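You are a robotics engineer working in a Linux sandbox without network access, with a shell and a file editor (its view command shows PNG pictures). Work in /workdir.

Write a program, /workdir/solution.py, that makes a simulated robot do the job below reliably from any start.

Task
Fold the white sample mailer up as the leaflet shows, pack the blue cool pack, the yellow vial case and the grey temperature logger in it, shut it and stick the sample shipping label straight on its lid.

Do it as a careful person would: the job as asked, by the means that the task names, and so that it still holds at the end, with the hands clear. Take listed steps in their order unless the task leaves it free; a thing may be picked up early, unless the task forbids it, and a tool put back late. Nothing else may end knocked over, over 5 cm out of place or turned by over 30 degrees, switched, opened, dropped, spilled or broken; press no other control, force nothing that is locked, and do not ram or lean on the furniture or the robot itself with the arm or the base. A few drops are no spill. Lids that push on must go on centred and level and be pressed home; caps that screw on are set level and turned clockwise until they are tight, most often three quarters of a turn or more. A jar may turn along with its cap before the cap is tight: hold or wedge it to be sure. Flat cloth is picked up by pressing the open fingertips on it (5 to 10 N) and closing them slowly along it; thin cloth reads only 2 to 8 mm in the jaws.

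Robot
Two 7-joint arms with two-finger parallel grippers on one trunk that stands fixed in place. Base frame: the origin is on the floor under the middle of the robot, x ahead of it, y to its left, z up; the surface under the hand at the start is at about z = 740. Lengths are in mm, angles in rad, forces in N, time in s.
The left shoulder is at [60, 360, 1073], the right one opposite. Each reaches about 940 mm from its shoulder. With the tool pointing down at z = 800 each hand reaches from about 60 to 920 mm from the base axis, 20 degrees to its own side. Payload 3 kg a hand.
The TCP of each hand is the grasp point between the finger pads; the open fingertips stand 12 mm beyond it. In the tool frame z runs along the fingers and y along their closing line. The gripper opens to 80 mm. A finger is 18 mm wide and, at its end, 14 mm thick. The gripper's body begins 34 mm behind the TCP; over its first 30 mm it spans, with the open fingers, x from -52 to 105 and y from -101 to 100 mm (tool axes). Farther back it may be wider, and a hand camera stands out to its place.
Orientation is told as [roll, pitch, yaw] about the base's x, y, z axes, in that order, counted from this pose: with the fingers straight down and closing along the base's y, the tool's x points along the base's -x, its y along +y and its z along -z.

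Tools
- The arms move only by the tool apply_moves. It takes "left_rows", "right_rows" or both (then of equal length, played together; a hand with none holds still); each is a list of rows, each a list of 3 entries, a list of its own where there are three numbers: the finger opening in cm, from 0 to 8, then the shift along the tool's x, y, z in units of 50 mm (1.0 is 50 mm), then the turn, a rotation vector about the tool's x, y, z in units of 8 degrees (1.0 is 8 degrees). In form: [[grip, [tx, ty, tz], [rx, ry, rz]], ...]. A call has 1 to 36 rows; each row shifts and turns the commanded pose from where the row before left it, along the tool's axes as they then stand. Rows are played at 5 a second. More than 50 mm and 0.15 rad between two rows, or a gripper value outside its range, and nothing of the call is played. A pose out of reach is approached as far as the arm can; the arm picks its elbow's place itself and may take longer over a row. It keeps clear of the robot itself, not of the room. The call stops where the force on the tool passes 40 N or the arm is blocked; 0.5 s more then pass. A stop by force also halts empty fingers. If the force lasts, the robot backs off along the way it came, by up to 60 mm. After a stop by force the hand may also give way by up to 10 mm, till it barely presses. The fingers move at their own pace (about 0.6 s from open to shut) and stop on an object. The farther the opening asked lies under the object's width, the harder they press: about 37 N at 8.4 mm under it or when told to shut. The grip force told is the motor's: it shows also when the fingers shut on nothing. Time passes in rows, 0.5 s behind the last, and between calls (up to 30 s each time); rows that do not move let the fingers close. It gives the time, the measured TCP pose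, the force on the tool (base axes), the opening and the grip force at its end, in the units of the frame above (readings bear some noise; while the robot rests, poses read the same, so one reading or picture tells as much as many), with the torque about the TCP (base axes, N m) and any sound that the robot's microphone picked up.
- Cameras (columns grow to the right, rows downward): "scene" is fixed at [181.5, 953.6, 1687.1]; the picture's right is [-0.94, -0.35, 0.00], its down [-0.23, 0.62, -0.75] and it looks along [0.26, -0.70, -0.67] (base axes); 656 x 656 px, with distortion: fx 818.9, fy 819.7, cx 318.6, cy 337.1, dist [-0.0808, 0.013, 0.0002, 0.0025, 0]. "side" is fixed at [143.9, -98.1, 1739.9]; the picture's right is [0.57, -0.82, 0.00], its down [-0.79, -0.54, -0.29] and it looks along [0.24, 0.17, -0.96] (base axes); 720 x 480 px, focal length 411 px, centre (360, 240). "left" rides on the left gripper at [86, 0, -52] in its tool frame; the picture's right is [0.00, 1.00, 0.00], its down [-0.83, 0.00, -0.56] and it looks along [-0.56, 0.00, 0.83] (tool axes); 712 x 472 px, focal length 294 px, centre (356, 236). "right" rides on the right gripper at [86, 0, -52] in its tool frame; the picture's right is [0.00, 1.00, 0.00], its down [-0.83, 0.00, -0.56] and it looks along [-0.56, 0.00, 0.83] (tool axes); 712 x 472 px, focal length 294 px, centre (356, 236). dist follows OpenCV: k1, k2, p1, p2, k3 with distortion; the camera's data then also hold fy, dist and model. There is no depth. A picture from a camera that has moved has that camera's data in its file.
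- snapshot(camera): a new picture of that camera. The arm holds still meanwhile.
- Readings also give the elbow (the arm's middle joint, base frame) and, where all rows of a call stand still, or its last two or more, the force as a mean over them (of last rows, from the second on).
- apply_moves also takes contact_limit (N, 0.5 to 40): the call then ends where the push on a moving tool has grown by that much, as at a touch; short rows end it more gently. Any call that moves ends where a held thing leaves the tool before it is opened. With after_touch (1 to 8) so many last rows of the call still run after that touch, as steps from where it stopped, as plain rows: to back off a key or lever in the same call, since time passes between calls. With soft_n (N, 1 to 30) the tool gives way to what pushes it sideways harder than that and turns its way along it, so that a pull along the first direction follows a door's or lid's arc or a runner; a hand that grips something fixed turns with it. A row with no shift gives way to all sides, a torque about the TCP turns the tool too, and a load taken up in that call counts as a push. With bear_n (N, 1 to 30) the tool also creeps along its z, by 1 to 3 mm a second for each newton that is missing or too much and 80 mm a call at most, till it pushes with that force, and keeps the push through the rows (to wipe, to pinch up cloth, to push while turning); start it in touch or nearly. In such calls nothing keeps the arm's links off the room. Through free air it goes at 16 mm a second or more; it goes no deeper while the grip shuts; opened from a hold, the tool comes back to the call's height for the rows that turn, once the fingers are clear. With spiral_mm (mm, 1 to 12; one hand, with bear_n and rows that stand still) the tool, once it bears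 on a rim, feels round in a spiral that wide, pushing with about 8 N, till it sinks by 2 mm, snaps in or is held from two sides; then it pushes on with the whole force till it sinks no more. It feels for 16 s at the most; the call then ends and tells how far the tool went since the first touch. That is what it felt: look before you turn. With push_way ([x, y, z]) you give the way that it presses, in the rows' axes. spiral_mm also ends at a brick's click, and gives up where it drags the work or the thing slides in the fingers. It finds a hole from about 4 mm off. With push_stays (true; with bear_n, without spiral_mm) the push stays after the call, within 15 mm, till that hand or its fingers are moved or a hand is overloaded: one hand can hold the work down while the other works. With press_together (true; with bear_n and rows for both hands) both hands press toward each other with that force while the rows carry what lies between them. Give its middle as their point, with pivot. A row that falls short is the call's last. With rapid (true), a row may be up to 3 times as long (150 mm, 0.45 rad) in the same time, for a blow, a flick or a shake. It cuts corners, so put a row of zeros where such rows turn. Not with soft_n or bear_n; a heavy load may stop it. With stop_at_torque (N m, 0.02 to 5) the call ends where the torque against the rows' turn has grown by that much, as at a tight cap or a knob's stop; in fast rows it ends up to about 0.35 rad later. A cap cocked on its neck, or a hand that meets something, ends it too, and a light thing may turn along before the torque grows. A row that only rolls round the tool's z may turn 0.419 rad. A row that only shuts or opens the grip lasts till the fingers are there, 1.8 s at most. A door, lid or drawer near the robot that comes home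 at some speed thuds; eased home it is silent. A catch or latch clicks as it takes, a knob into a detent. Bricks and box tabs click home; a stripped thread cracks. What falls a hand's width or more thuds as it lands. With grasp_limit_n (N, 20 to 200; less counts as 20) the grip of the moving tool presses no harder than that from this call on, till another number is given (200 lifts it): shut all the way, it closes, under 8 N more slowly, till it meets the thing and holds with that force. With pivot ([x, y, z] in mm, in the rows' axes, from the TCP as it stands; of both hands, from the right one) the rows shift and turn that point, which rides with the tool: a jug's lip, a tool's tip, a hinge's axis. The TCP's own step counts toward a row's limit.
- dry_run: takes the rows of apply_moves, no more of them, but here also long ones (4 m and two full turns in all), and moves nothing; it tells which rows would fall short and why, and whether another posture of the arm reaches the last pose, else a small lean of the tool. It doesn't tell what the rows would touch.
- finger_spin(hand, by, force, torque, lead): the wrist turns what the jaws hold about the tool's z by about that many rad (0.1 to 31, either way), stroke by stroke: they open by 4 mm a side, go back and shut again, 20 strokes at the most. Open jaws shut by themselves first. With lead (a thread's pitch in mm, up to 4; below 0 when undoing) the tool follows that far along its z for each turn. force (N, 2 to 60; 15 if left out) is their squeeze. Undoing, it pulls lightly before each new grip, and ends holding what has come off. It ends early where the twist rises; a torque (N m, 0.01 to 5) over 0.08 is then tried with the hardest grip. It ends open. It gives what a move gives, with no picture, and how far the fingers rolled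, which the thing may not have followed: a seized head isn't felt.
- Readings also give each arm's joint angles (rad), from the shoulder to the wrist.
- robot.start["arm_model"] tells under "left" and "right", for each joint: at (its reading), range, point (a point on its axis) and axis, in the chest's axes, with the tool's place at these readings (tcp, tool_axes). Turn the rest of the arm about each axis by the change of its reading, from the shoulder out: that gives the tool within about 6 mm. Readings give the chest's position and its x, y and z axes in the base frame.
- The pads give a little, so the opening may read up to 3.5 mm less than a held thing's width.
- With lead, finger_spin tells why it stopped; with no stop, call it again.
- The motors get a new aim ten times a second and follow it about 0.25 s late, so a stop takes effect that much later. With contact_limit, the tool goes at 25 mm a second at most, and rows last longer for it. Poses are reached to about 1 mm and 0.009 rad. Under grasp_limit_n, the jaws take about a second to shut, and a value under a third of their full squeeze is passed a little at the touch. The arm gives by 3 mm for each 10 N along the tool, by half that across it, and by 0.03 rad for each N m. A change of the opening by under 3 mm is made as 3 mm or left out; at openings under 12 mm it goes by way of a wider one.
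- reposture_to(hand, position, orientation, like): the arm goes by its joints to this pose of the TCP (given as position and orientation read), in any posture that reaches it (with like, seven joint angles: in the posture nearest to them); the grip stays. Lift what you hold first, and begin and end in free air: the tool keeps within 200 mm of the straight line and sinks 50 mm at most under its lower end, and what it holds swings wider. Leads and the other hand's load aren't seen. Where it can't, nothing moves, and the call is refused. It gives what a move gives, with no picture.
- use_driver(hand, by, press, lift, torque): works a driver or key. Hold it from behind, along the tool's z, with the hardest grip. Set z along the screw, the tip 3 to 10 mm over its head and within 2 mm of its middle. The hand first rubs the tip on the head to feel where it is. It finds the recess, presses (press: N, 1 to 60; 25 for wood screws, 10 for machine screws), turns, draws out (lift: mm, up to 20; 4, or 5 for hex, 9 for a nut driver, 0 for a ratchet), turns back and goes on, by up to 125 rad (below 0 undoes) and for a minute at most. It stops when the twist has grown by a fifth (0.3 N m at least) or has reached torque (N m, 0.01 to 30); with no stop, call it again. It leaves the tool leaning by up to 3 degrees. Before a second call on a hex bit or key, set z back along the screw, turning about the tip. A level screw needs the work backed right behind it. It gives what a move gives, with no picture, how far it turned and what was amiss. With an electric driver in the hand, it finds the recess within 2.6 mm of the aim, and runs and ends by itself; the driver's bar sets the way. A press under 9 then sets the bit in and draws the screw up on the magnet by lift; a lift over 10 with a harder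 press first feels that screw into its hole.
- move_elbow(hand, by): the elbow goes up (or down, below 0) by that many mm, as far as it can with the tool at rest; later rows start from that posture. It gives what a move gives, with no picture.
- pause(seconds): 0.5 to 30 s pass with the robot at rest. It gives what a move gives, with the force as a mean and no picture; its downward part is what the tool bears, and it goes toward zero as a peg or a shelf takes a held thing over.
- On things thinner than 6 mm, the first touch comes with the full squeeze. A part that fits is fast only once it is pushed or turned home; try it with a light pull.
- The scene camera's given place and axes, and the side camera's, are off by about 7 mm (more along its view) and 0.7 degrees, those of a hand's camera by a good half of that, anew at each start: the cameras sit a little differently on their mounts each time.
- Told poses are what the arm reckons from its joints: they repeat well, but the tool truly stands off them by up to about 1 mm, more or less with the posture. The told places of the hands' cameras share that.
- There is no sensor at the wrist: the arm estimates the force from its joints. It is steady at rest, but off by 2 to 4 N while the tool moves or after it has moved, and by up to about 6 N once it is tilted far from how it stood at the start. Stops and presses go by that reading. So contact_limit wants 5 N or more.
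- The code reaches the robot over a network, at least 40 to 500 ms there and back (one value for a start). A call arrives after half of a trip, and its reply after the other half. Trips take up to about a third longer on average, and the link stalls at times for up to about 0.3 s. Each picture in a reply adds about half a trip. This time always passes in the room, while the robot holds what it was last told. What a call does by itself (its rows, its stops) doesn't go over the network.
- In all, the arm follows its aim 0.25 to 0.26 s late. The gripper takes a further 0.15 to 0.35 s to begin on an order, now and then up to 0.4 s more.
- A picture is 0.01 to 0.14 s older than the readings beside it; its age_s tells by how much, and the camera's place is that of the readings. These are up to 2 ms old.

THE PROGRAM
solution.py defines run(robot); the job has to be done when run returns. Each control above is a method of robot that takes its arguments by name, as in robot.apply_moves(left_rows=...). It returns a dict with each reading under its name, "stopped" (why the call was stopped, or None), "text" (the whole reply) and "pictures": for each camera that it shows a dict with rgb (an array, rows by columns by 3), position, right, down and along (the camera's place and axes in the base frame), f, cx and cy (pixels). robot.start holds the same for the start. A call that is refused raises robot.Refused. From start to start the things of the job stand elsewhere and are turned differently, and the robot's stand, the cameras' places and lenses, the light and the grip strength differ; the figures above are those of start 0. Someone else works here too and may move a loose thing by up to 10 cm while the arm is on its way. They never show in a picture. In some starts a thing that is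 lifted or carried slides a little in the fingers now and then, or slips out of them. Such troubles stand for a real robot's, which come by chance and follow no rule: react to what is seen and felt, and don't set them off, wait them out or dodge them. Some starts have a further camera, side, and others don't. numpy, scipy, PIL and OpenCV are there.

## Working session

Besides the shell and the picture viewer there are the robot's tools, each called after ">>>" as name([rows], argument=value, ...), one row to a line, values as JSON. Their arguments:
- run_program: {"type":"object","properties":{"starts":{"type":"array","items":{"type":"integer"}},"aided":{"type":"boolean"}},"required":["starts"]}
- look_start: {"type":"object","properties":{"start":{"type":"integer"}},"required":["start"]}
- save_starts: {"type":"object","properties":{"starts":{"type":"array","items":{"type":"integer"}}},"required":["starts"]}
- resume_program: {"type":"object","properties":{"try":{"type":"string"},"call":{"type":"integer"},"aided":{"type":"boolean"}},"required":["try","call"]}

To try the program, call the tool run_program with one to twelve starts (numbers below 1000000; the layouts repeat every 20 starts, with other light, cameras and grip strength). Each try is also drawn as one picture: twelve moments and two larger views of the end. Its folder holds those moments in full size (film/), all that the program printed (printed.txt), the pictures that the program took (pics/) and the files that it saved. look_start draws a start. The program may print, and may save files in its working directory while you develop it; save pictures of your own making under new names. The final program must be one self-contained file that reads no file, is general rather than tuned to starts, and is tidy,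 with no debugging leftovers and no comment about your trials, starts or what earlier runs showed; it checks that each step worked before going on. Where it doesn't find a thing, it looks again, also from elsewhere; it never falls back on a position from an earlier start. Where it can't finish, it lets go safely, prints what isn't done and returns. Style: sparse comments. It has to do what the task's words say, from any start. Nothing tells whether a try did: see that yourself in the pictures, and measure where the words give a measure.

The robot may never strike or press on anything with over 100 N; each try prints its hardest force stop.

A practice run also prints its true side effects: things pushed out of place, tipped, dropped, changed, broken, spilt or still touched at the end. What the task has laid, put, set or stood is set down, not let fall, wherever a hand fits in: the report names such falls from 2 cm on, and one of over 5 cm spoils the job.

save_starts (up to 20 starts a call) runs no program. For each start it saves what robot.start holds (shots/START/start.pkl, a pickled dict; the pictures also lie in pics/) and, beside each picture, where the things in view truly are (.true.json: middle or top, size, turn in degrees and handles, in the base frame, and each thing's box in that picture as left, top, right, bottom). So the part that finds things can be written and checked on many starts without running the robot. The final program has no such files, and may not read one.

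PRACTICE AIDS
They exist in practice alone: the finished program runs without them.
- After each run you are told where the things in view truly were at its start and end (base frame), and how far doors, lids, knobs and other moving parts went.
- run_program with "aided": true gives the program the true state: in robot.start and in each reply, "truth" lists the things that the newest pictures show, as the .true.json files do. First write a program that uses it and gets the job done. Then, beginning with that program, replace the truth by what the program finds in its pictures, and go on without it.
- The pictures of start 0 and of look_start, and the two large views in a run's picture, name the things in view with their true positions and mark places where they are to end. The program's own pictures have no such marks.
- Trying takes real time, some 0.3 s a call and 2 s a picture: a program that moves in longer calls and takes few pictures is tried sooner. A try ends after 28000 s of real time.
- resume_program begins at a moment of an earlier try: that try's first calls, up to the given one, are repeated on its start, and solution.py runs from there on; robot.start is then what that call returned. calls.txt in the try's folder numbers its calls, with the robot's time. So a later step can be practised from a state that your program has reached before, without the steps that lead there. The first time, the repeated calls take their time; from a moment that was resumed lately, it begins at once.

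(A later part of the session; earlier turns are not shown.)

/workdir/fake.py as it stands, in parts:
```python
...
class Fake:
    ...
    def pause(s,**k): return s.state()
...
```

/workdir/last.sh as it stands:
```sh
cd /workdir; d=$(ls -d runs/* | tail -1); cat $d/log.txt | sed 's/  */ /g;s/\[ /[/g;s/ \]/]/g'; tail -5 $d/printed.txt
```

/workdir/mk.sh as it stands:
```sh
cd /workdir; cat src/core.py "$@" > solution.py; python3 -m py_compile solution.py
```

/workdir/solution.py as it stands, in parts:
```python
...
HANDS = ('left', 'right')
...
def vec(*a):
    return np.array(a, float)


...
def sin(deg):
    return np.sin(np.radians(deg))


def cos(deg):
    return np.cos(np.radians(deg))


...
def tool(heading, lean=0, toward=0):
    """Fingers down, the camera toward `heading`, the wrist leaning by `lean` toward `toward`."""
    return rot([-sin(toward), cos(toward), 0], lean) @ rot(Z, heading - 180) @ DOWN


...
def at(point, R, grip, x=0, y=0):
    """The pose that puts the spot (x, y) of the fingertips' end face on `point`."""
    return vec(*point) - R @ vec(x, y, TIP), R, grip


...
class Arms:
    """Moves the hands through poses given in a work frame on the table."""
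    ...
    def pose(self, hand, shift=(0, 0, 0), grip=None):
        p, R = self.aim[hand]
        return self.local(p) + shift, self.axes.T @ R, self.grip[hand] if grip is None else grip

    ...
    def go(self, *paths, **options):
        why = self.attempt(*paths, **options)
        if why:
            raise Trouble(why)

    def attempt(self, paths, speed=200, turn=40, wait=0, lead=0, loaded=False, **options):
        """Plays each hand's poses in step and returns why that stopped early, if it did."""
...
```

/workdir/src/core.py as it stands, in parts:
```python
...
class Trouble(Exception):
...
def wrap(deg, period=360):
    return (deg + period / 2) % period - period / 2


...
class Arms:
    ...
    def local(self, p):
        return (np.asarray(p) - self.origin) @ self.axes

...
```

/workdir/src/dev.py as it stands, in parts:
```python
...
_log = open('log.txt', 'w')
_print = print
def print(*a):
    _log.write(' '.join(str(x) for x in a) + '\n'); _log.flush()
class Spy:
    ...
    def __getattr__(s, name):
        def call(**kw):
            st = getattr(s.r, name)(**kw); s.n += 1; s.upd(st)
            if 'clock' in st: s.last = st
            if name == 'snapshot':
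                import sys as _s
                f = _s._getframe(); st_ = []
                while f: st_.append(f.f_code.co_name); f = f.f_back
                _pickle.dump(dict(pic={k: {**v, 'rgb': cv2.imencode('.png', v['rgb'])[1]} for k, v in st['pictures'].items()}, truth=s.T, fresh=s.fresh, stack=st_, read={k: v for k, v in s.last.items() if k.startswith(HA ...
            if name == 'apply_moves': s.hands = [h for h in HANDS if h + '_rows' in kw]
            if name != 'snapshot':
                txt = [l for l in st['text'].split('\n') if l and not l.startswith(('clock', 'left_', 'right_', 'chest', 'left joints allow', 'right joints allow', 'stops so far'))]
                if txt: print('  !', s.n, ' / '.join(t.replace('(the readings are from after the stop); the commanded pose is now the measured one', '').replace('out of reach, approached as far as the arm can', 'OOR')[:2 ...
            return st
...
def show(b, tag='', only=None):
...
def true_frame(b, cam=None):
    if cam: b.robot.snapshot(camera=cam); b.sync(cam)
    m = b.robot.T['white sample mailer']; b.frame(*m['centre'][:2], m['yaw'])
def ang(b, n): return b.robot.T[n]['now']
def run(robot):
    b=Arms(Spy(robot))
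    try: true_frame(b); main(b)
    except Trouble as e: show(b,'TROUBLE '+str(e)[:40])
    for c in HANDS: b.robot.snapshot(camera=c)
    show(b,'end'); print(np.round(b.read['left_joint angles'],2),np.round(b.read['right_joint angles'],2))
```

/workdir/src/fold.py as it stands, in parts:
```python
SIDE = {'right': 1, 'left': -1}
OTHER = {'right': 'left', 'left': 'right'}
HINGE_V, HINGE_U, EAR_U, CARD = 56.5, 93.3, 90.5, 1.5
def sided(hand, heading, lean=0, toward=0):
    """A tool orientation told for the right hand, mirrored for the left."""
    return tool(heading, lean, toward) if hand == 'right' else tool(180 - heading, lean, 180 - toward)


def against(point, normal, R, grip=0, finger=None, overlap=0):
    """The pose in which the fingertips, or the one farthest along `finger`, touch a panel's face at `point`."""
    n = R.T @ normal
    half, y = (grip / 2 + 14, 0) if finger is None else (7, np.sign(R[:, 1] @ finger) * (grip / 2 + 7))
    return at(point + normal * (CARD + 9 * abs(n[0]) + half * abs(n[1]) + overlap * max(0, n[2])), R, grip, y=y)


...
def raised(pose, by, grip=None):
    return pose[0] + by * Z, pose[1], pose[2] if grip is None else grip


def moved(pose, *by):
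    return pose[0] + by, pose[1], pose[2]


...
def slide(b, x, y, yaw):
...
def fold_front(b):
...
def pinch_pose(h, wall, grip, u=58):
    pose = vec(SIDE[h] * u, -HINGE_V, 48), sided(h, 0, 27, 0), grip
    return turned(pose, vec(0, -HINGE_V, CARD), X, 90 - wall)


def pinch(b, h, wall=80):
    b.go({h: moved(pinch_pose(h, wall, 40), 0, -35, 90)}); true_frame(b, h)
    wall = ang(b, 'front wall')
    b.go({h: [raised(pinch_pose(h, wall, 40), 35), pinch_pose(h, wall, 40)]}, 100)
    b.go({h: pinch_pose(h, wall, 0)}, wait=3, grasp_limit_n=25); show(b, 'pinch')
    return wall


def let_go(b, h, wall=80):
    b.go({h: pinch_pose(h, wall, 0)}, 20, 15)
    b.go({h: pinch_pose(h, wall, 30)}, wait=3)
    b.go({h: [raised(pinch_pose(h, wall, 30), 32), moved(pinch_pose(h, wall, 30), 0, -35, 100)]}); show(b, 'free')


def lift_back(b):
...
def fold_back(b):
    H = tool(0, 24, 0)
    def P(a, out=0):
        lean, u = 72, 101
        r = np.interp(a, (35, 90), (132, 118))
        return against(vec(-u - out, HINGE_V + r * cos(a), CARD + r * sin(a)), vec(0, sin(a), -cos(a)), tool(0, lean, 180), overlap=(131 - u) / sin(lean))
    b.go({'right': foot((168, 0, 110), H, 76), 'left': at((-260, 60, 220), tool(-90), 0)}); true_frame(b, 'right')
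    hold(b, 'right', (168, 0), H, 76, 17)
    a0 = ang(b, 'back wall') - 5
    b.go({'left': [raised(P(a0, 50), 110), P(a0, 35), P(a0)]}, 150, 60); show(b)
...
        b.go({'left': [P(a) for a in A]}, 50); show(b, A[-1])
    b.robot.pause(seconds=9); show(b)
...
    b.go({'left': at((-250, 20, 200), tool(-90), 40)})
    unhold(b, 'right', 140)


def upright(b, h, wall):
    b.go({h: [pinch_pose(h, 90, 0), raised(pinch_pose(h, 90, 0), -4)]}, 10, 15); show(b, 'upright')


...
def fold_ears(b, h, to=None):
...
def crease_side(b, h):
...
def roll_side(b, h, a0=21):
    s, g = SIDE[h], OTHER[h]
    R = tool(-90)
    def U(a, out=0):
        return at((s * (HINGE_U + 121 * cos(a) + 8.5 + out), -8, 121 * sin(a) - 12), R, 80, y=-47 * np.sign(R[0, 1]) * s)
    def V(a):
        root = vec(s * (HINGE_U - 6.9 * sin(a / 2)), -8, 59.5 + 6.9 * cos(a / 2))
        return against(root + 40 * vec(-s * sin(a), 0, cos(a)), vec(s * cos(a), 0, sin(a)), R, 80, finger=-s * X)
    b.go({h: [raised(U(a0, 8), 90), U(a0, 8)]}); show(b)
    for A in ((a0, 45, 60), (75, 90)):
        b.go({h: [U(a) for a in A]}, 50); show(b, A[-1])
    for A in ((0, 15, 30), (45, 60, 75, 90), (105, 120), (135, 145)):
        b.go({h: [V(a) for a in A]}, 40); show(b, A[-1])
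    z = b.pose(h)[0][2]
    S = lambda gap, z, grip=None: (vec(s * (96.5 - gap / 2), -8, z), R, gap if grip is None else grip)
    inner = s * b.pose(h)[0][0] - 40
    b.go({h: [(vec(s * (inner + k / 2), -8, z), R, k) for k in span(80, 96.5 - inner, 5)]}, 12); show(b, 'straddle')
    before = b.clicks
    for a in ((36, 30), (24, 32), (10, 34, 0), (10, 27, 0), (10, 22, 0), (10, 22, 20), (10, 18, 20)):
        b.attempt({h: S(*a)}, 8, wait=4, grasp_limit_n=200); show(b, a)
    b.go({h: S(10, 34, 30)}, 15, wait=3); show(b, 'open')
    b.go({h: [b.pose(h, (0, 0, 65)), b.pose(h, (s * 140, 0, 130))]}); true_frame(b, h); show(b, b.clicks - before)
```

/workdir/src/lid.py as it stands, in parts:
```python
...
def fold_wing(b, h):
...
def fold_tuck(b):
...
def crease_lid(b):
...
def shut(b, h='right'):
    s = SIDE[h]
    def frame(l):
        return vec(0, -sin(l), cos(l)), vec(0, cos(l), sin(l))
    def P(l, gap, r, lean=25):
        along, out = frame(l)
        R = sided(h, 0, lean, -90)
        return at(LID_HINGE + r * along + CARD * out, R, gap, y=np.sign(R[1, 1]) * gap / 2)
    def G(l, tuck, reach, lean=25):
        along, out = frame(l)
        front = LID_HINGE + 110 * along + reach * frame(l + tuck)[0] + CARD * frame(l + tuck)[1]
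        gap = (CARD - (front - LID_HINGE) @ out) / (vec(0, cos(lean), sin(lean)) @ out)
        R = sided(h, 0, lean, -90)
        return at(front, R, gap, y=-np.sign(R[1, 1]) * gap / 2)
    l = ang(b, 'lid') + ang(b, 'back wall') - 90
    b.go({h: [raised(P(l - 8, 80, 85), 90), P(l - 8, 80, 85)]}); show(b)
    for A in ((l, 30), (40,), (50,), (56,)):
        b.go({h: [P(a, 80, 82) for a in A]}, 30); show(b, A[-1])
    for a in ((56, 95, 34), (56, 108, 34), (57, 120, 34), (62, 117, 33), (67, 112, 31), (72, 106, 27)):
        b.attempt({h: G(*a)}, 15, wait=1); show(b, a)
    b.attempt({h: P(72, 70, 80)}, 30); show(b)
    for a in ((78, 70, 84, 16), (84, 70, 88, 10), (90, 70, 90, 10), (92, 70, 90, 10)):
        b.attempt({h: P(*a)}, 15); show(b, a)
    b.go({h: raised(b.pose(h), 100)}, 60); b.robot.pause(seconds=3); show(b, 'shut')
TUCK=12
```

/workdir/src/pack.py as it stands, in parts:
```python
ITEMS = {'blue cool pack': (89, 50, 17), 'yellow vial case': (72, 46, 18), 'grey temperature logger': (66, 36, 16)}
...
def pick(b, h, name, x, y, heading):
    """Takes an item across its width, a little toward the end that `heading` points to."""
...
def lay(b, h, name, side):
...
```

```bash
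cd /workdir; ./last.sh | sed -E 's/ (l|tf|llw|rlw)=[0-9-]+//g' | cut -c1-215 | grep -nE "rest|TROUBLE|!|straddle|\(|open|upright|end" | tail -60
```

```text
13:[23 t=49 rest] l[-119.2 -108.5 120.5] e[0.8 -0.3 1.4] F[1 0 -3] g0 r[23.4 22.9 17.3] e[-1.6 3.3 9.1] F[5 2 20] g80 | box [-1. 4. 1.] y0.0 t0 fw=79
34:[59 t=132 rest] l[-161.6 113.1 114.9] e[1.1 -0.7 -0.7] F[1 1 -2] g0 r[172.5 0.6 17.3] e[-0.5 0.6 6.8] F[4 -3 23] g76 | box [-0. -1. 2.] y0.0 t0 lbe=-1 rbe=-1
38:[71 t=154 upright] r[58. -56.4 47.5] e[-0. 0.1 3.5] F[3 -2 9] g3 | box [0. 0. 1.] y0.0 t0 bw=76 fw=90 rbe=-1
46:[79 t=180 rest] l[-157.3 -1. 97.4] e[0.3 -0.3 -0.2] F[1 -1 0] g80 r[58.6 -56.3 47.1] e[0.6 0.2 3.1] F[1 -2 8] g3 | box [0. 0. 2.] y0.0 t0 fw=90 lbe=84
52:[85 t=203 rest] l[-120.4 -75.2 150.] e[0.1 -0. 0.1] F[2 1 0] g80 r[58.7 -55.9 46.8] e[0.7 0.6 2.8] F[3 1 7] g3 | box [1. 1. 2.] y0.0 t0 bw=72 fw=90 lbe=84 lfe=86 rbe=-1
55:[94 t=217 upright] l[-58.1 -56.3 47.7] e[-0.1 0.2 3.7] F[1 -2 10] g3 | box [-1. 0. 2.] y0.0 t0 bw=72 fw=90 lbe=84 lfe=86
63:[102 t=242 rest] l[-58.2 -56.1 47.5] e[-0.2 0.4 3.5] F[0 -2 10] g3 r[158.4 -1. 97.4] e[0.8 -0.3 -0.2] F[1 1 0] g80 | box [-1. 0. 2.] y0.0 t0 fw=90 lbe=84 lfe=86 rbe=85
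69:[108 t=264 rest] l[-58.3 -56.1 47.6] e[-0.3 0.4 3.6] F[-1 -2 9] g3 r[121.2 -75.5 150.4] e[0.7 -0.3 0.5] F[4 1 -2] g80 | box [-1. 1. 2.] y0.0 t0 bw=73 fw=90 lbe=84 lfe=86 rbe=85 rfe=85
82:[123 t=297 straddle] l[-56. -56.1 47.6] e[2. 0.4 3.6] F[3 1 9] g3 r[81.2 -7.5 48.2] e[0.5 0.5 2.9] F[5 0 9] g33 | box [3. -0. 1.] y-1.0 t0 bw=73 fw=90 lbe=84 lfe=86 rbe=90 rfe=90 riw=103 row=89 rwt=35
83:[124 t=300 (36, 30)] l[-56.3 -56.1 47.6] e[1.7 0.4 3.6] F[4 1 9] g3 r[78.4 -7. 37.2] e[-0.1 1. 7.2] F[5 0 18] g38 | box [2. 1. 1.] y0.0 t0 bw=74 fw=90 lbe=84 lfe=86 rbe=91 rfe=90 riw=107 row=90 rwt=35
84:[125 t=303 (24, 32)] l[-56.3 -56. 47.6] e[1.7 0.5 3.6] F[3 1 9] g3 r[82. -7. 36.7] e[-2.5 1. 4.7] F[-1 4 10] g30 | box [2. 1. 1.] y0.0 t0 bw=75 fw=90 lbe=84 lfe=86 rbe=89 rfe=90 riw=114 row=90 rwt=36
85:[126 t=306 (10, 34, 0)] l[-54.7 -56.1 47.5] e[3.3 0.4 3.5] F[7 0 10] g3 r[86.9 -8.3 36.7] e[-4.6 -0.3 2.7] F[-8 1 6] g24 | box [4. -0. 1.] y-1.0 t0 bw=76 fw=90 lbe=84 lfe=86 rbe=89 rfe=90 riw=116 row=90 rwt=41
86:[127 t=309 (10, 27, 0)] l[-55.9 -56.2 47.5] e[2.1 0.3 3.5] F[4 -1 10] g3 r[91.7 -7.2 32.4] e[0.2 0.8 5.4] F[5 -1 15] g10 | box [3. -0. 1.] y0.0 t0 bw=78 fw=90 lbe=84 lfe=86 rbe=90 rfe=90 riw=124 row=90 rwt=53
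87:[128 t=311 (10, 22, 0)] l[-56. -56.2 47.5] e[2. 0.3 3.5] F[5 0 9] g3 r[92. -7.1 32.] e[0.5 0.9 10.] F[9 -5 25] g9 | box [2. -0. 1.] y0.0 t0 bw=79 fw=90 lbe=84 lfe=86 rbe=90 rfe=90 riw=123 row=90 rwt=56
88:[129 t=314 (10, 22, 20)] l[-56.9 -56. 47.6] e[1.1 0.5 3.6] F[2 -1 10] g3 r[91.3 -7.5 32.4] e[-0.2 0.5 10.4] F[0 0 2] g20 | box [2. -0. 1.] y-1.0 t0 bw=80 fw=90 lbe=84 lfe=86 rbe=90 rfe=90 riw=120 row=90 rwt=50
89:[130 t=316 (10, 18, 20)] l[-57. -56.1 47.6] e[1. 0.4 3.6] F[2 0 9] g3 r[90. -6.9 29.5] e[-1.5 1.1 11.5] F[4 -8 28] g20 | box [2. -0. 1.] y0.0 t0 bw=82 fw=90 lbe=84 lfe=86 rbe=90 rfe=90 riw=106 row=90 rwt=64
90:[131 t=318 open] l[-57. -55.9 47.6] e[1. 0.6 3.6] F[3 -1 12] g3 r[91.9 -7.9 33.7] e[0.4 0.1 -0.3] F[3 1 0] g30 | box [2. 1. 2.] y0.0 t0 bw=82 fw=90 lbe=84 lfe=86 rbe=89 rfe=90 riw=110 row=89 rwt=55
94:[142 t=336 upright] r[58.7 -57.3 48.1] e[0.7 -0.8 4.1] F[3 -3 10] g3 | box [-0. -1. 1.] y0.0 t0 bw=76 fw=90 lfe=86 rbe=85 rfe=86 riw=78 row=44 rwt=34
107:[157 t=369 straddle] l[-82. -8.1 46.1] e[-1.3 -0.1 0.8] F[-2 -1 3] g32 r[56.7 -56.9 48.2] e[-1.3 -0.4 4.2] F[1 0 11] g3 | box [-3. -1. 1.] y0.0 t0 fw=90 lbe=90 lfe=90 liw=100 low=89 lwt=42 rfe=86 riw=78 row=43 rwt=3
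108:[158 t=372 (36, 30)] l[-79.5 -7.1 34.] e[-1. 0.9 4.] F[-3 1 11] g35 r[56.8 -56.9 48.2] e[-1.2 -0.4 4.2] F[1 0 11] g3 | box [-2. -1. 1.] y0.0 t0 fw=90 lbe=92 lfe=90 liw=105 low=90 lwt=42 rfe=86 riw=78 row=43 rwt=34
109:[159 t=374 (24, 32)] l[-82.9 -7. 33.7] e[1.6 1. 1.7] F[3 3 4] g28 r[57.2 -56.9 48.2] e[-0.8 -0.4 4.2] F[1 0 12] g3 | box [-2. -1. 1.] y0.0 t0 fw=90 lbe=89 lfe=90 liw=112 low=89 lwt=41 rfe=86 riw=78 row=43 rwt=34
110:[160 t=377 (10, 34, 0)] l[-92.2 -7.7 33.8] e[-0.7 0.3 -0.2] F[1 0 -2] g10 r[56.8 -56.9 48.2] e[-1.2 -0.4 4.2] F[2 -1 12] g3 | box [-3. -1. 2.] y0.0 t0 fw=90 lbe=90 lfe=90 liw=124 low=90 lwt=53 rfe=86 riw=78 row=43 r
111:[161 t=380 (10, 27, 0)] l[-92.1 -7.1 32.9] e[-0.6 0.9 5.9] F[-4 -5 14] g9 r[57.1 -56.9 48.1] e[-0.9 -0.4 4.1] F[1 0 12] g3 | box [-2. -1. 1.] y0.0 t0 fw=90 lbe=90 lfe=90 liw=123 low=90 lwt=56 rfe=86 riw=78 row=43 rw
112:[162 t=382 (10, 22, 0)] l[-92.2 -6.9 32.6] e[-0.7 1.1 10.6] F[-7 -9 27] g9 r[57.2 -56.9 48.1] e[-0.8 -0.4 4.1] F[2 1 10] g3 | box [-2. -1. 1.] y0.0 t0 fw=90 lbe=90 lfe=90 liw=121 low=90 lwt=58 rfe=86 riw=78 row=43 r
113:[163 t=384 (10, 22, 20)] l[-91.3 -6.5 32.8] e[0.2 1.5 10.8] F[2 -1 1] g20 r[57.8 -56.7 48.1] e[-0.2 -0.2 4.1] F[2 0 11] g3 | box [-2. -1. 2.] y0.0 t0 fw=90 lbe=90 lfe=90 liw=118 low=90 lwt=52 rfe=86 riw=78 row=43 rw
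114:[164 t=386 (10, 18, 20)] l[-89.8 -6.9 29.] e[1.7 1.1 11.] F[-1 -10 25] g20 r[57.8 -56.8 48.] e[-0.2 -0.3 4.] F[2 1 10] g3 | box [-2. 0. 1.] y0.0 t0 fw=90 lbe=90 lfe=90 liw=105 low=90 lwt=65 rfe=86 riw=78 row=43 rwt=
115:[165 t=389 open] l[-91.4 -7.8 34.6] e[0.1 0.2 0.6] F[2 -1 0] g30 r[57.8 -56.7 48.] e[-0.2 -0.2 4.] F[4 0 11] g3 | box [-2. -1. 1.] y0.0 t0 fw=90 lbe=89 lfe=90 liw=109 low=89 lwt=55 rfe=86 riw=78 row=43 rwt=34
118:[172 t=394 end] r[58.7 -92.2 147.3] e[0.7 -0.7 -0.7] F[4 1 1] g30 | box [-1. -1. 1.] y0.0 t0 fw=79 liw=72 lwt=34 rbe=85 rfe=84 riw=72 row=44 rwt=33
```

```bash
cd /workdir; sed -n '1,3p;120,132p' runs/043_start11/calls.txt | cut -c1-200; ./last.sh | sed -n '24,35p' | cut -c1-200; ls runs/043_start11 | head -30; stat -c '%y %n' runs/043_start11/solution.py runs/043_start11/shot0002.pkl runs/043_start11/shot01*.pkl runs/043_start11/film.png
```

```text
1 2.2 s apply_moves
2 2.2 s snapshot
3 3.7 s apply_moves
120 291.5 s apply_moves
121 293.1 s apply_moves
122 294.2 s apply_moves
123 297.0 s apply_moves
124 300.4 s apply_moves
125 302.6 s apply_moves
126 305.5 s apply_moves
127 308.6 s apply_moves
128 310.8 s apply_moves
129 313.6 s apply_moves
130 315.6 s apply_moves
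131 318.0 s apply_moves
132 319.9 s apply_moves
[49 t=103 hold] r[172.7 0.4 17.3] e[-0.3 0.4 6.8] F[4 -4 23] g76 | box [0. 0. 2.] y0.0 t0 bw=40 fw=79
[50 t=109] l[-111.2 177.9 58.9] e[1.5 -1.3 -1.] F[0 1 0] g0 r[172.7 0.5 17.3] e[-0.3 0.5 6.8] F[2 -3 22] g76 | box [0. 0. 2.] y0.0 t0 bw=40
[51 t=110 44.5] l[-111.2 164.2 77.3] e[1.5 -1.8 -1.4] F[0 1 0] g0 r[172.7 0.5 17.3] e[-0.3 0.5 6.8] F[3 -4 22] g76 | box [0. 0. 2.] y0.0 t0 bw=47 llw=2
[52 t=112 55] l[-111.2 147.2 95.] e[1.5 -1.3 -0.8] F[1 1 0] g0 r[172.7 0.5 17.3] e[-0.3 0.5 6.8] F[3 -4 23] g76 | box [0. 0. 4.] y0.0 t2 bw=56 llw=4 l=1 row=2
[53 t=113 65] l[-111.3 127.4 108.3] e[1.4 -1.5 -0.4] F[-1 2 -1] g0 r[172.7 0.5 17.3] e[-0.3 0.5 6.8] F[3 -4 22] g76 | box [0. 0. 6.] y0.0 t2 bw=64 llw=6 l=2 row=2
[54 t=114 80] l[-111.3 94.8 120.5] e[1.4 -0.8 -0.3] F[0 2 -1] g0 r[172.7 0.5 17.3] e[-0.3 0.5 6.8] F[3 -4 23] g76 | box [0. 0. 7.] y0.0 t3 llw=9 l=4 row=2
[55 t=116 110] l[-111.7 32.4 121.9] e[1. -0.3 -0.3] F[2 3 -1] g0 r[172.6 0.5 17.3] e[-0.4 0.5 6.8] F[4 -4 23] g76 | box [0. 0. 11.] y0.0 t4 llw=7 riw=1 row=2 rwt=1
[56 t=118 135] l[-111.7 -16.1 101.2] e[1. -1.5 0.1] F[2 1 -1] g0 r[172.6 0.5 17.3] e[-0.4 0.5 6.8] F[3 -3 22] g76 | box [-0. -1. 2.] y0.0 t0 llw=4 rbe=-1
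[57 t=119 142] l[-111.7 -27.4 91.1] e[1. -1.3 -0.1] F[2 2 0] g0 r[172.5 0.5 17.3] e[-0.5 0.5 6.8] F[3 -3 23] g76 | box [-0. -1. 2.] y0.0 t0 lbe=-1 llw=6 rbe=-2
[58 t=129] l[-111.7 -27.4 91.1] e[1. -1.3 -0.1] F[2 2 0] g0 r[172.5 0.5 17.3] e[-0.5 0.5 6.8] F[3 -3 23] g76 | box [-0. -1. 2.] y0.0 t0 lbe=-2 llw=6 rbe=-2
[59 t=132 rest] l[-161.6 113.1 114.9] e[1.1 -0.7 -0.7] F[1 1 -2] g0 r[172.5 0.6 17.3] e[-0.5 0.6 6.8] F[4 -3 23] g76 | box [-0. -1. 2.] y0.0 t0 lbe=-1 llw=2 rbe=-1
[63 t=140] r[173.8 -0.9 150.6] e[0.8 -0.9 0.1] F[2 0 0] g76 | box [-0. -1. 2.] y0.0 t0 bw=78 llw=2 l=1 rbe=-1
calls.txt
film
film.png
log.txt
pics
printed.txt
shot0002.pkl
shot0009.pkl
shot0011.pkl
shot0028.pkl
shot0046.pkl
shot0063.pkl
shot0066.pkl
shot0091.pkl
shot0133.pkl
shot0139.pkl
shot0167.pkl
shot0171.pkl
shot0172.pkl
solution.py
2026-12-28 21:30:31.530050128 +0000 runs/043_start11/solution.py
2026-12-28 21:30:34.329791444 +0000 runs/043_start11/shot0002.pkl
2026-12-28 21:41:07.664844665 +0000 runs/043_start11/shot0133.pkl
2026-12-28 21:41:16.491099210 +0000 runs/043_start11/shot0139.pkl
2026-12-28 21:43:46.112509266 +0000 runs/043_start11/shot0167.pkl
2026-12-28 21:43:52.684088372 +0000 runs/043_start11/shot0171.pkl
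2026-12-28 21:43:53.154948769 +0000 runs/043_start11/shot0172.pkl
1970-01-01 00:00:00.000000000 +0000 runs/043_start11/film.png
```

```bash
cd /workdir; python3 - <<'EOF'
s=open('src/dev.py').read()
s=s.replace("        def call(**kw):\n","""        def call(**kw):
            b = s.b
            _states[s.n + 1] = dict(aim={h: (b.aim[h][0].tolist(), b.aim[h][1].tolist()) for h in HANDS}, grip={h: float(g) for h, g in b.grip.items()}, frame=[float(v) for v in (*b.origin[:2], b.yaw)], T=s.T, extra=getattr(b, 'extra', lambda: None)())
            _pickle.dump(_states[s.n + 1], _sf); _sf.flush()
""")
s=s.replace("_print = print\n","_print = print\n_states = {}; _sf = open('states.pkl', 'wb'); RESUME = None\n")
s=s.replace("""    b=Arms(Spy(robot))
    try: true_frame(b); main(b)""","""    b=Arms(Spy(robot)); b.robot.b=b
    if RESUME:
        b.robot.n=RESUME['n']; b.robot.T={**RESUME['T'],**b.robot.T}; b.frame(*RESUME['frame']); b.grip=RESUME['grip']
        if not robot.start.get('stopped'): b.aim={h:(np.array(p),np.array(R)) for h,(p,R) in RESUME['aim'].items()}
    else: true_frame(b)
    try: main(b)""")
s=s.replace("_states[s.n + 1] = dict(","_states[s.n + 1] = dict(n=s.n + 1, ")
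open('src/dev.py','w').write(s)
EOF
cat > res.py <<'EOF'
import sys,pickle,glob
f=open(glob.glob(f'runs/{sys.argv[1]}*')[0]+'/states.pkl','rb')
while True:
    s=pickle.load(f)
    if s['n']==int(sys.argv[2]): break
open('solution.py','a').write(f'\nRESUME={s!r}\n')
EOF
cat > r.py <<'EOF'
def main(b):
    p=b.read['left_position']; b.frame(p[0]+56.2, p[1]-55.9, -90); print(b.origin)
    h='right';g='left';s=1;R=tool(-90)
    S = lambda gap, z, grip=None: (vec(s * (96.5 - gap / 2), -8, z), R, gap if grip is None else grip)
    put=lambda P:(b.origin+b.axes@P[0],b.axes@P[1])
    b.aim={'left':put(raised(pinch_pose('left',90,0),-4)),'right':put(S(10,27,0))}; b.grip={'left':0,'right':0}
    b.go({h:S(10,31,0)},10); show(b)
    b.go({g: pinch_pose(g, 90, 0)}, 20, 15)
    b.go({g: pinch_pose(g, 90, 24)}, wait=3); show(b,'let go')
    b.go({g: [raised(pinch_pose(g, 90, 24), 32), moved(pinch_pose(g, 90, 24), -60, -35, 100)]}); show(b, 'free')
    def P(a, out=0):
        lean, u = 72, 101
        r = np.interp(a, (35, 90), (132, 118))
        return against(vec(-u - out, HINGE_V + r * cos(a), CARD + r * sin(a)), vec(0, sin(a), -cos(a)), tool(0, lean, 180), overlap=(131 - u) / sin(lean))
    b.go({g: [at((-260, 40, 200), tool(-90), 0), raised(P(62, 60), 50), P(62, 40), P(62)]}, 150, 60); show(b)
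    for a in (80,88,94,100):
        b.go({g:P(a)},30,wait=2); b.robot.snapshot(camera='scene'); show(b,a)
    for a in ((10, 26, 0), (10, 22, 0), (10, 22, 20), (10, 18, 20)):
        b.attempt({h: S(*a)}, 8, wait=4, grasp_limit_n=200); show(b, a)
    b.go({g:[P(80),P(80,50)]},60); show(b)
    b.go({h: S(10, 34, 30)}, 15, wait=3); show(b, 'open')
    b.go({h: [b.pose(h, (0, 0, 65)), b.pose(h, (s * 140, 0, 130))]}); true_frame(b, h); show(b, b.clicks)
EOF
./mk.sh src/dev.py src/fold.py src/pack.py src/lid.py r.py; sed -i "s/^    else: true_frame(b)/    else: true_frame(b); b.robot.n=127/" solution.py
```

```text
(no output)
```

>>> resume_program(try="043_start11", call=127, aided=true)

```text
start 11: the program ran to its end; ended at 347 s after 24 calls; force stops 0; side effects: none; picture: runs/044_start11/film.png
truly, at the start (base frame, mm): white sample mailer middle [461.0, -40.0, 741.0], turned -95.0 degrees; blue cool pack middle [453.0, 276.0, 748.0], turned -2.0 degrees; white sample mailer inside top [465.0, -40.0, 743.0], turned -95.0 degrees; yellow vial case middle [680.0, 150.0, 749.0], turned -160.0 degrees; grey temperature logger middle [466.0, -414.0, 748.0], turned 57.0 degrees; sample shipping label middle [649.0, -354.0, 815.0], turned -106.0 degrees; white sample mailer left back ear middle [553.0, 68.0, 741.0], turned to 0.0 degrees (shut 90.0, open 0.0); white sample mailer left lid wing middle [639.0, 50.0, 741.0], turned to 0.0 degrees (shut 90.0, open 0.0); white sample mailer left inner wall middle [475.0, 146.0, 741.0], turned to 0.0 degrees (shut 90.0, open 0.0); white sample mailer left wall top middle [473.0, 115.0, 741.0], turned to 0.0 degrees (shut 90.0, open 0.0); white sample mailer left outer wall middle [470.0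, 82.0, 741.0], turned to -0.0 degrees (shut 90.0, open 0.0); label feeder middle [690.0, -366.0, 777.0], turned -106.0 degrees; white sample mailer right inner wall middle [446.0, -226.0, 741.0], turned to 0.0 degrees (shut 90.0, open 0.0); white sample mailer right wall top middle [448.0, -194.0, 741.0], turned to 0.0 degrees (shut 90.0, open 0.0); white sample mailer right back ear middle [535.0, -161.0, 741.0], turned to 0.0 degrees (shut 90.0, open 0.0); white sample mailer lid middle [630.0, -53.0, 741.0], turned to -0.0 degrees (shut 90.0, open 0.0)
truly, at the end (base frame, mm): white sample mailer middle [412.0, -138.0, 797.0], turned -64.0 degrees; blue cool pack middle [453.0, 276.0, 748.0], turned -2.0 degrees; white sample mailer inside top [414.0, -137.0, 793.0], turned -64.0 degrees; yellow vial case middle [659.0, 121.0, 749.0], turned -159.0 degrees; grey temperature logger middle [466.0, -414.0, 748.0], turned 57.0 degrees; sample shipping label middle [649.0, -354.0, 815.0], turned -106.0 degrees; white sample mailer right front ear middle [474.0, -210.0, 840.0], turned to 84.6 degrees (shut 90.0, open 0.0); white sample mailer right inner wall middle [509.0, -201.0, 809.0], turned to 71.6 degrees (shut 90.0, open 0.0); white sample mailer right wall top middle [513.0, -231.0, 807.0], turned to 41.3 degrees (shut 90.0, open 0.0); white sample mailer right outer wall middle [482.0, -227.0, 801.0], turned to 52.6 degrees (shut 90.0, open 0.0); white sample mailer front wall middle [426.0, -131.0, 863.0], turned to 79.6 degrees (shut 90.0, open 0.0); white sample mailer right back ear middle [488.0, -204.0, 766.0], turned to 83.3 degrees (shut 90.0, open 0.0); white sample mailer right lid wing middle [570.0, -175.0, 742.0], turned to 0.5 degrees (shut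 90.0, open 0.0); white sample mailer back wall middle [448.0, -120.0, 742.0], turned to 78.8 degrees (shut 90.0, open 0.0); white sample mailer lid middle [523.0, -83.0, 742.0], turned to 0.0 degrees (shut 90.0, open 0.0); white sample mailer left front ear middle [393.0, -45.0, 840.0], turned to 85.5 degrees (shut 90.0, open 0.0)
truly, parts that move: white sample mailer left back ear turns from 90 (shut) to 0 (open) degrees: 0 at the start, -2.2 to 142.8 on the way, 84.2 at the end; white sample mailer left lid wing turns from 90 (shut) to 0 (open) degrees: 0 at the start, 0 to 16.5 on the way, 5.4 at the end; white sample mailer left inner wall turns from 90 (shut) to 0 (open) degrees: 0 at the start, 0 to 0 on the way, -0 at the end; white sample mailer left wall top turns from 90 (shut) to 0 (open) degrees: 0 at the start, 0 to 0 on the way, 0 at the end; white sample mailer left outer wall turns from 90 (shut) to 0 (open) degrees: -0 at the start, -0 to 0.8 on the way, 0.7 at the end; white sample mailer right inner wall turns from 90 (shut) to 0 (open) degrees: 0 at the start, 0 to 124.1 on the way, 71.6 at the end; white sample mailer right wall top turns from 90 (shut) to 0 (open) degrees: 0 at the start, -0.3 to 77.2 on the way, 41.3 at the end; white sample mailer right back ear turns from 90 (shut) to 0 (open) degrees: 0 at the start, -2.2 to 144.3 on the way, 83.3 at the end
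```

```bash
cd /workdir; ./last.sh | sed -E 's/ (tf|llw|rlw|lfe|lbe)=[0-9-]+//g' | cut -c1-215
```

```text
[510. 18.9 740.]
[128 t=310] l[-56.1 -56.2 47.5] e[1.9 0.3 3.5] F[4 -1 10] g3 r[92.1 -7.3 32.3] e[0.6 0.7 1.3] F[4 1 5] g9 | box [1.9 -0. 1.] y0.0 t0 bw=79 fw=90 rbe=90 rfe=90 riw=124 row=90 rwt=54
[130 t=312 let go] l[-58.1 -56.5 47.4] e[-0.1 0. -0.6] F[0 0 -1] g24 | box [1.9 -1. 2.] y0.0 t0 bw=80 fw=90 rbe=90 rfe=90 riw=123 row=90 rwt=56
[131 t=314 free] l[-118.2 -91.3 147.8] e[-0.2 0.2 -0.2] F[1 1 0] g24 | box [1.9 -1. 2.] y0.0 t0 bw=80 fw=90 rbe=90 rfe=90 riw=122 row=90 rwt=57
[133 t=322] l[-112.3 135.2 103.7] e[0.4 0.1 -1.5] F[0 0 0] g0 | box [1.9 -1. 2.] y0.0 t0 bw=81 fw=90 rbe=90 rfe=90 riw=120 row=90 rwt=59
[135 t=325 80] l[-113.1 96.4 120.2] e[-0.4 0.8 -0.6] F[2 0 0] g0 | box [1.9 -1. 2.] y0.0 t0 bw=82 fw=90 rbe=90 rfe=90 riw=120 row=90 rwt=60
[137 t=327 88] l[-112.8 78.1 122.9] e[-0.1 1.3 -0.3] F[1 1 -1] g0 | box [1.9 -2. 3.] y0.0 t1 bw=82 fw=90 rbe=90 rfe=90 riw=120 row=90 rwt=60
[139 t=328 94] l[-112.7 65.1 123.8] e[-0. 0.8 -0.3] F[1 2 0] g0 | box [0.9 -4. 3.] y1.0 t1 bw=82 fw=90 rbe=90 rfe=90 riw=119 row=90 rwt=60
[141 t=330 100] l[-114.1 54. 124.5] e[-1.4 1.5 0.1] F[0 4 -1] g0 | box [0.9 -7. 4.] y3.0 t1 bw=82 fw=90 rbe=90 rfe=90 riw=119 row=90 rwt=60
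[142 t=332 (10, 26, 0)] r[91.1 -8.7 31.7] e[-0.4 -0.7 5.7] F[5 -6 16] g10 | box [-0.1 -7. 4.] y3.0 t1 bw=82 fw=90 rbe=90 rfe=90 riw=119 row=90 rwt=60
[143 t=334 (10, 22, 0)] r[91. -8.3 31.7] e[-0.5 -0.3 9.7] F[7 -9 21] g10 | box [-0.1 -7. 4.] y3.0 t1 bw=82 fw=90 rbe=90 rfe=90 riw=119 row=90 rwt=61
[144 t=338 (10, 22, 20)] r[92.9 -9.8 32.] e[1.4 -1.8 10.] F[4 1 0] g20 | box [6.9 -17. 1.] y9.0 t0 bw=84 fw=84 rbe=90 rfe=90 riw=116 row=90 rwt=51
[145 t=340 (10, 18, 20)] r[90.5 -6.5 28.3] e[-1. 1.5 10.3] F[8 -5 24] g22 | box [4.9 -13. 2.] y8.0 t0 bw=86 fw=82 rbe=89 rfe=89 riw=93 row=89 rwt=76
[146 t=342] l[-162.6 95.9 119.8] e[0.1 0.3 -1.] F[1 1 1] g0 r[90.3 -6.2 28.2] e[-1.2 1.8 10.2] F[7 -4 23] g22 | box [4.9 -13. 2.] y8.0 t0 bw=83 fw=83 rbe=89 rfe=89 riw=91 row=89 rwt=77
[147 t=345 open] r[91.8 -8. 34.6] e[0.3 0. 0.6] F[1 0 0] g30 | box [9.9 -12. 4.] y7.0 t2 bw=82 fw=82 rbe=89 rfe=89 riw=97 row=88 rwt=60
[149 t=347 0] r[107.4 48.2 164.] e[0. 0. 0.] F[1 1 0] g30 | box [0. 0. 57.] y0.0 t79 bw=79 fw=80 rbe=83 rfe=85 riw=72 row=53 rwt=41
[151 t=347 end] r[107.4 48.2 164.] e[0. 0. 0.] F[1 1 0] g30 | box [0. 0. 57.] y0.0 t79 bw=79 fw=80 rbe=83 rfe=85 riw=72 row=53 rwt=41
[-0.2 0.6 0.3 2. 1.3 1.2 0.6] [0.4 0. -0.1 2.5 0. 0.6 0.3]
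```

```bash
cd /workdir; for r in 037 038 039 040; do echo "== $r"; sed 's/  */ /g;s/\[ /[/g;s/ \]/]/g' runs/${r}_start11/log.txt | grep -E "straddle|\(|open" | sed -E 's/ (l|tf|llw|rlw|riw|row|rwt|rbe|rfe|bw|fw)=[0-9-]+//g; s/ r\[[^|]*\|/ |/' | cut -c1-170 | head -14; done
```

```text
== 037
[24 t=383 straddle] l[-82.2 -7.4 46.2] e[-2.1 0.6 0.9] F[-2 -1 4] g31 | box [-2. 0.9 1.] y0.0 t0 lbe=89 lfe=90 liw=42 low=89
 ! 25 stopped in row 7 (left hand): the held thing left the tool; the commanded pose is now the measured one
[25 t=385 TROUBLE stopped in row 7 (left hand): the held t] l[-83.8 -6.5 40.5] e[0. 0. 0.] F[1 -1 1] g24 | box [-1. 1. 2.] y0.0 t0 lbe=90 lfe=90 liw=55 low=90
== 038
[1 t=388 (24, 36)] l[-85. -5.9 38.7] e[-1.7 2.1 2.7] F[-5 5 5] g24 | box [-2. 1. 2.] y-1.0 t0 lbe=90 lfe=90 liw=56 low=90
[2 t=390 (17, 34)] l[-86.5 -6.8 38.] e[0.3 1.2 4.] F[-1 1 10] g22 | box [-2. 1. 2.] y-1.0 t0 lbe=90 lfe=90 liw=65 low=90
[3 t=392 (12, 32)] l[-88.1 -6.6 37.7] e[1.2 1.4 5.7] F[1 0 13] g20 | box [-3. 1. 2.] y-1.0 t0 lbe=90 lfe=90 liw=69 low=90
[4 t=393 (9, 32)] l[-88.5 -6.5 37.7] e[2.3 1.5 5.7] F[2 0 13] g20 | box [-3. 1. 1.] y-1.0 t0 lbe=90 lfe=90 liw=69 low=90
[5 t=395 (12, 29)] l[-88.3 -6.5 37.7] e[1. 1.5 8.7] F[-1 -2 21] g20 | box [-3. 2. 1.] y-1.0 t0 lbe=90 lfe=90 liw=72 low=90
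[6 t=397 (12, 27)] l[-88.3 -6.5 37.7] e[1. 1.5 10.7] F[-2 -3 25] g20 | box [-3. 2. 1.] y-1.0 t0 lbe=90 lfe=90 liw=73 low=90
[7 t=399 (12, 25)] l[-88.2 -6.4 37.7] e[1.1 1.6 12.7] F[-3 -5 31] g20 | box [-3. 2. 1.] y-1.0 t0 lbe=90 lfe=90 liw=74 low=90
[8 t=400 (12, 22)] l[-88.1 -6.3 37.5] e[1.2 1.7 15.5] F[-4 -7 38] g20 | box [-3. 2. 1.] y-1.0 t0 lbe=90 lfe=90 liw=75 low=90
 ! 9 stopped in row 2 (left hand): the force on the tool passed its limit at 42 N 
[9 t=402 (12, 19)] l[-88.8 -5.6 37.7] e[0. 0. 0.] F[-1 -1 0] g19 | box [-3. 2. 2.] y-1.0 t0 lbe=90 lfe=90 liw=79 low=90
[10 t=403 open] l[-87.9 -8.1 33.7] e[1.4 -0.1 -0.3] F[3 -2 0] g30 | box [-4. 2. 2.] y-1.0 t0 lbe=89 lfe=89 liw=72 low=88
== 039
[1 t=386 (38, 40)] l[-78.5 -5.4 42.4] e[-1.5 2.6 2.4] F[-8 3 8] g40 | box [-3. 3. 1.] y-2.0 t0 lbe=90 lfe=90 liw=35 low=90
[2 t=388 (34, 32)] l[-79.6 -6.5 35.3] e[-0.6 1.5 3.3] F[-7 2 9] g35 | box [-2. 3. 1.] y-2.0 t0 lbe=90 lfe=90 liw=45 low=90
[3 t=390 (26, 33)] l[-82.9 -6.4 34.6] e[0.1 1.6 1.6] F[-7 3 7] g28 | box [-1. 3. 1.] y-2.0 t0 lbe=90 lfe=90 liw=54 low=90
[4 t=392 (20, 35)] l[-85.5 -7.7 34.5] e[0.5 0.3 -0.5] F[-2 3 0] g23 | box [-2. 2. 2.] y-2.0 t0 lbe=90 lfe=90 liw=61 low=90
[5 t=395 (14, 37)] l[-87.8 -7.4 35.9] e[1.2 0.6 -1.1] F[-3 2 0] g20 | box [-3. 2. 2.] y-2.0 t0 lbe=90 lfe=90 liw=74 low=90
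[6 t=398 (8, 39)] l[-90.5 -7.7 38.7] e[1.5 0.3 -0.3] F[0 2 1] g17 | box [-4. 2. 3.] y-1.0 t1 lbe=90 lfe=90 liw=87 low=90
[7 t=400 (4, 39)] l[-93.6 -7.4 39.] e[0.4 0.6 0.] F[-3 2 0] g10 | box [-4. 2. 3.] y-1.0 t1 lbe=90 lfe=90 liw=109 low=90
[8 t=402 (13, 37)] l[-90.6 -6.3 37.7] e[-1.1 1.7 0.7] F[-6 3 0] g14 | box [-2. 3. 2.] y-2.0 t0 lbe=90 lfe=90 liw=104 low=90
[9 t=405 (13, 28)] l[-90.4 -6.6 31.8] e[-0.9 1.4 3.8] F[-8 2 7] g14 | box [-2. 3. 1.] y-2.0 t0 lbe=90 lfe=90 liw=104 low=90
[10 t=407 (13, 25)] l[-90.1 -6.6 28.9] e[-0.6 1.4 3.9] F[-8 1 9] g15 | box [-2. 3. 1.] y-2.0 t0 lbe=90 lfe=90 liw=104 low=90
[11 t=409 (13, 22)] l[-90.1 -6.6 28.5] e[-0.6 1.4 6.5] F[-8 1 16] g15 | box [-2. 3. 1.] y-2.0 t0 lbe=90 lfe=90 liw=104 low=90
[12 t=411 open] l[-87.6 -7.7 34.1] e[2.4 0.3 0.1] F[0 -1 2] g30 | box [-3. 3. 2.] y-2.0 t0 lbe=89 lfe=89 liw=84 low=88
== 040
[1 t=386 (40, 40)] l[-78.3 -5.8 41.8] e[-1.3 2.2 1.8] F[-7 2 8] g41 | box [-4. 3. 1.] y-2.0 t0 lfe=90 liw=34 low=90 lwt=98
[2 t=389 (36, 29)] l[-80. -6.5 30.8] e[-1. 1.5 1.8] F[-7 1 9] g37 | box [-3. 3. 1.] y-2.0 t0 lfe=90 liw=46 low=90 lwt=99
[3 t=391 (24, 32)] l[-84.7 -7.4 30.4] e[0.3 0.6 -1.6] F[-3 2 2] g26 | box [-2. 2. 1.] y-2.0 t0 lfe=90 liw=60 low=90 lwt=99
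[4 t=394 (10, 34, 0)] l[-92.9 -7.6 33.3] e[-0.9 0.4 -0.7] F[-4 2 1] g9 | box [-2. 2. 2.] y-2.0 t0 lfe=90 liw=110 low=90 lwt=70
[5 t=396 (10, 34, 0)] l[-93. -8. 33.3] e[-1. 0. -0.7] F[-4 1 3] g9 | box [-3. 2. 2.] y-1.0 t0 lfe=90 liw=109 low=90 lwt=71
[6 t=398 (10, 27, 0)] l[-92.9 -7.9 33.2] e[-0.9 0.1 6.2] F[-8 -4 20] g9 | box [-3. 2. 1.] y-1.0 t0 lfe=90 liw=109 low=90 lwt=71
[7 t=400 (10, 21, 0)] l[-92.7 -7.8 32.5] e[-0.7 0.2 11.5] F[-11 -10 34] g9 | box [-2. 2. 1.] y-1.0 t0 lfe=90 liw=105 low=90 lwt=75
 ! 8 heard: click, click / stopped in row 1 (left hand): the force on the tool passed its limit at 40 N 
[8 t=401 (10, 21, 20)] l[-89. -7.7 26.3] e[0. 0. 0.] F[1 1 2] g20 | box [-2. 3. 2.] y-2.0 t0 lfe=90 liw=86 low=90 lwt=93
{'stopped': 'stopped in row 1 (left hand): the force on the tool passed its limit at 40 N (the readings are from after the stop); the commanded pose is now the measured o
[9 t=404 (10, 18, 20)] l[-89.4 -7.3 26.2] e[2.6 0.7 8.2] F[4 -3 22] g20 | box [-2. 3. 2.] y-2.0 t0 lfe=90 liw=86 low=90 lwt=93
[10 t=406 open] l[-91.1 -7.9 33.8] e[-0.1 0.1 -0.2] F[0 0 0] g30 | box [-2. 3. 2.] y-2.0 t0 lfe=90 liw=86 low=90 lwt=93
```

```bash
cd /workdir; python3 - <<'EOF'
s=open('src/fold.py').read()
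s=s.replace("""    for A in ((a0 + 10,), (55,), (65,), (80,), (95, 110), (120, 135), (142,)):
        b.go({'left': [P(a) for a in A]}, 50); show(b, A[-1])
    b.robot.pause(seconds=9); show(b)
    b.go({'left': [P(a) for a in (130, 112, 92, 72)] + [P(72, 50)]}, 80); show(b, 'rest')""","""    for A in ((a0 + 10, 55, 65, 80, 95, 110, 120, 135), (146,), (154,), (161,)):
        b.go({'left': [P(a) for a in A]}, 50); b.robot.snapshot(camera='right'); show(b, A[-1])
    b.robot.pause(seconds=9); show(b)
    b.go({'left': [P(a) for a in (140, 120, 100, 80)] + [P(80, 50)]}, 80); b.robot.snapshot(camera='right'); show(b, 'rest')""")
a=s.index("    for a in ((36, 30), (24, 32)")
s=s[:a]+'''    for k in range(3):
        for a in ((36, 30), (24, 32), (10, 34, 0), (10, 27, 0), (10, 21, 0), (10, 21, 18), (10, 16, 18))[2 * (k > 0):]:
            b.attempt({h: S(*a)}, 8, wait=4, grasp_limit_n=200); show(b, a)
        if b.clicks > before: break
        b.attempt({g: raised(pinch_pose(g, 90, 0), -4)}, 10)
    b.go({h: S(10, 34, 30)}, 15, wait=3); show(b, 'open')
    if b.clicks == before: raise Trouble('no click')
    b.go({h: [b.pose(h, (0, 0, 65)), b.pose(h, (s * 140, 0, 130))]}); true_frame(b, h); show(b, b.clicks - before)
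'''
open('src/fold.py','w').write(s)

s=open('src/lid.py').read()
s=s.replace("""    l = ang(b, 'lid') + ang(b, 'back wall') - 90
""","""    l = ang(b, 'lid') + ang(b, 'back wall') - 90
    g = OTHER[h]
    H = lambda out, z: at((-s * (90.5 + out), 0, z), sided(g, 180, 80, 0), 60, x=-9)
    b.go({g: [H(90, 130), H(0, 72)]}); b.go({g: H(0, 55)}, 12); show(b, 'held')
""")
s=s.replace("""    b.go({h: raised(b.pose(h), 100)}, 60); b.robot.pause(seconds=3); show(b, 'shut')""","""    b.attempt({h: raised(P(90, 70, 100, 10), -7)}, 10); show(b, 'home'); b.robot.pause(seconds=9)
    b.go({h: raised(b.pose(h), 30)}, 20); show(b, 'up')
    b.go({h: raised(b.pose(h), 100), g: [H(0, 72), H(90, 130)]}, 100); b.robot.pause(seconds=3); true_frame(b, h); show(b, 'shut')""")
s=s.replace("TUCK","12")
open('src/lid.py','w').write(s)
EOF
cat > r.py <<'EOF'
def walls(b):
    slide(b,432,20,-90)
    fold_front(b); lift_back(b); fold_back(b)
    w=fold_ears(b,'left',(510,20,-90));let_go(b,'right',w);w=fold_ears(b,'right')
    crease_side(b,'right');roll_side(b,'right')
    let_go(b,'left',88)
    b.go({'left':at((-300,-20,240),tool(180),80),'right':at((200,-20,200),tool(0),40)})
    w=pinch(b,'right');upright(b,'right',w)
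    crease_side(b,'left');roll_side(b,'left');let_go(b,'right',90)
def pack(b):
    b.go({'left':at((-300,-20,240),tool(-90),80),'right':at((300,-20,240),tool(-90),80)})
    for c in ('scene','left','right'): b.robot.snapshot(camera=c)
    T=b.robot.T
    for h,n,side in (('left','blue cool pack',-1),('left','yellow vial case',1),('right','grey temperature logger',0)):
        m=150 if h=='left' else 210
        if 'vial' in n: m=60
        pick(b,h,n,*T[n]['centre'][:2],m+wrap(T[n]['yaw']-m,180))
        true_frame(b,h); lay(b,h,n,side)
        true_frame(b,h)
        for m in ITEMS: print(m,b.local(T[m]['centre']),T[m]['yaw']-b.yaw,T[m]['tilt'])
        b.go({h:at((SIDE[h]*300,-20,240),tool(-90),80)})
def lid(b):
    b.go({'left':at((-300,-20,240),tool(-90),80),'right':at((200,-60,200),tool(0),40)})
    w=pinch(b,'right',90);upright(b,'right',w)
    fold_wing(b,'left');let_go(b,'right',90)
    fold_tuck(b);fold_wing(b,'right');crease_lid(b)
    b.go({'right':[moved(b.pose('right'),0,0,150),at((40,-60,260),tool(0),80)]})
    true_frame(b,'right');show(b)
    shut(b)
def main(b):
    walls(b);pack(b);lid(b)
EOF
./mk.sh src/dev.py src/fold.py src/pack.py src/lid.py r.py; python3 fake.py "[(510,20)]" "b.go({'left':wing_pose('left',60),'right':at((40,-60,260),tool(0),80)});shut(b)"
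```

```text
  File "solution.py", line 539
    12=12
    ^^
SyntaxError: cannot assign to literal here. Maybe you meant '==' instead of '='?
Traceback (most recent call last):
  File "/workdir/fake.py", line 35, in <module>
    exec(compile(''.join(open('src/'+f+'.py').read() for f in ('fold','pack','lid'))+open('r.py').read(),'steps','exec'))
         ~~~~~~~^^^^^^^^^^^^^^^^^^^^^^^^^^^^^^^^^^^^^^^^^^^^^^^^^^^^^^^^^^^^^^^^^^^^^^^^^^^^^^^^^^^^^^^^^^^^^^^^^^^^^^^^
  File "steps", line 319
    12=12
    ^^
SyntaxError: cannot assign to literal here. Maybe you meant '==' instead of '='?
```

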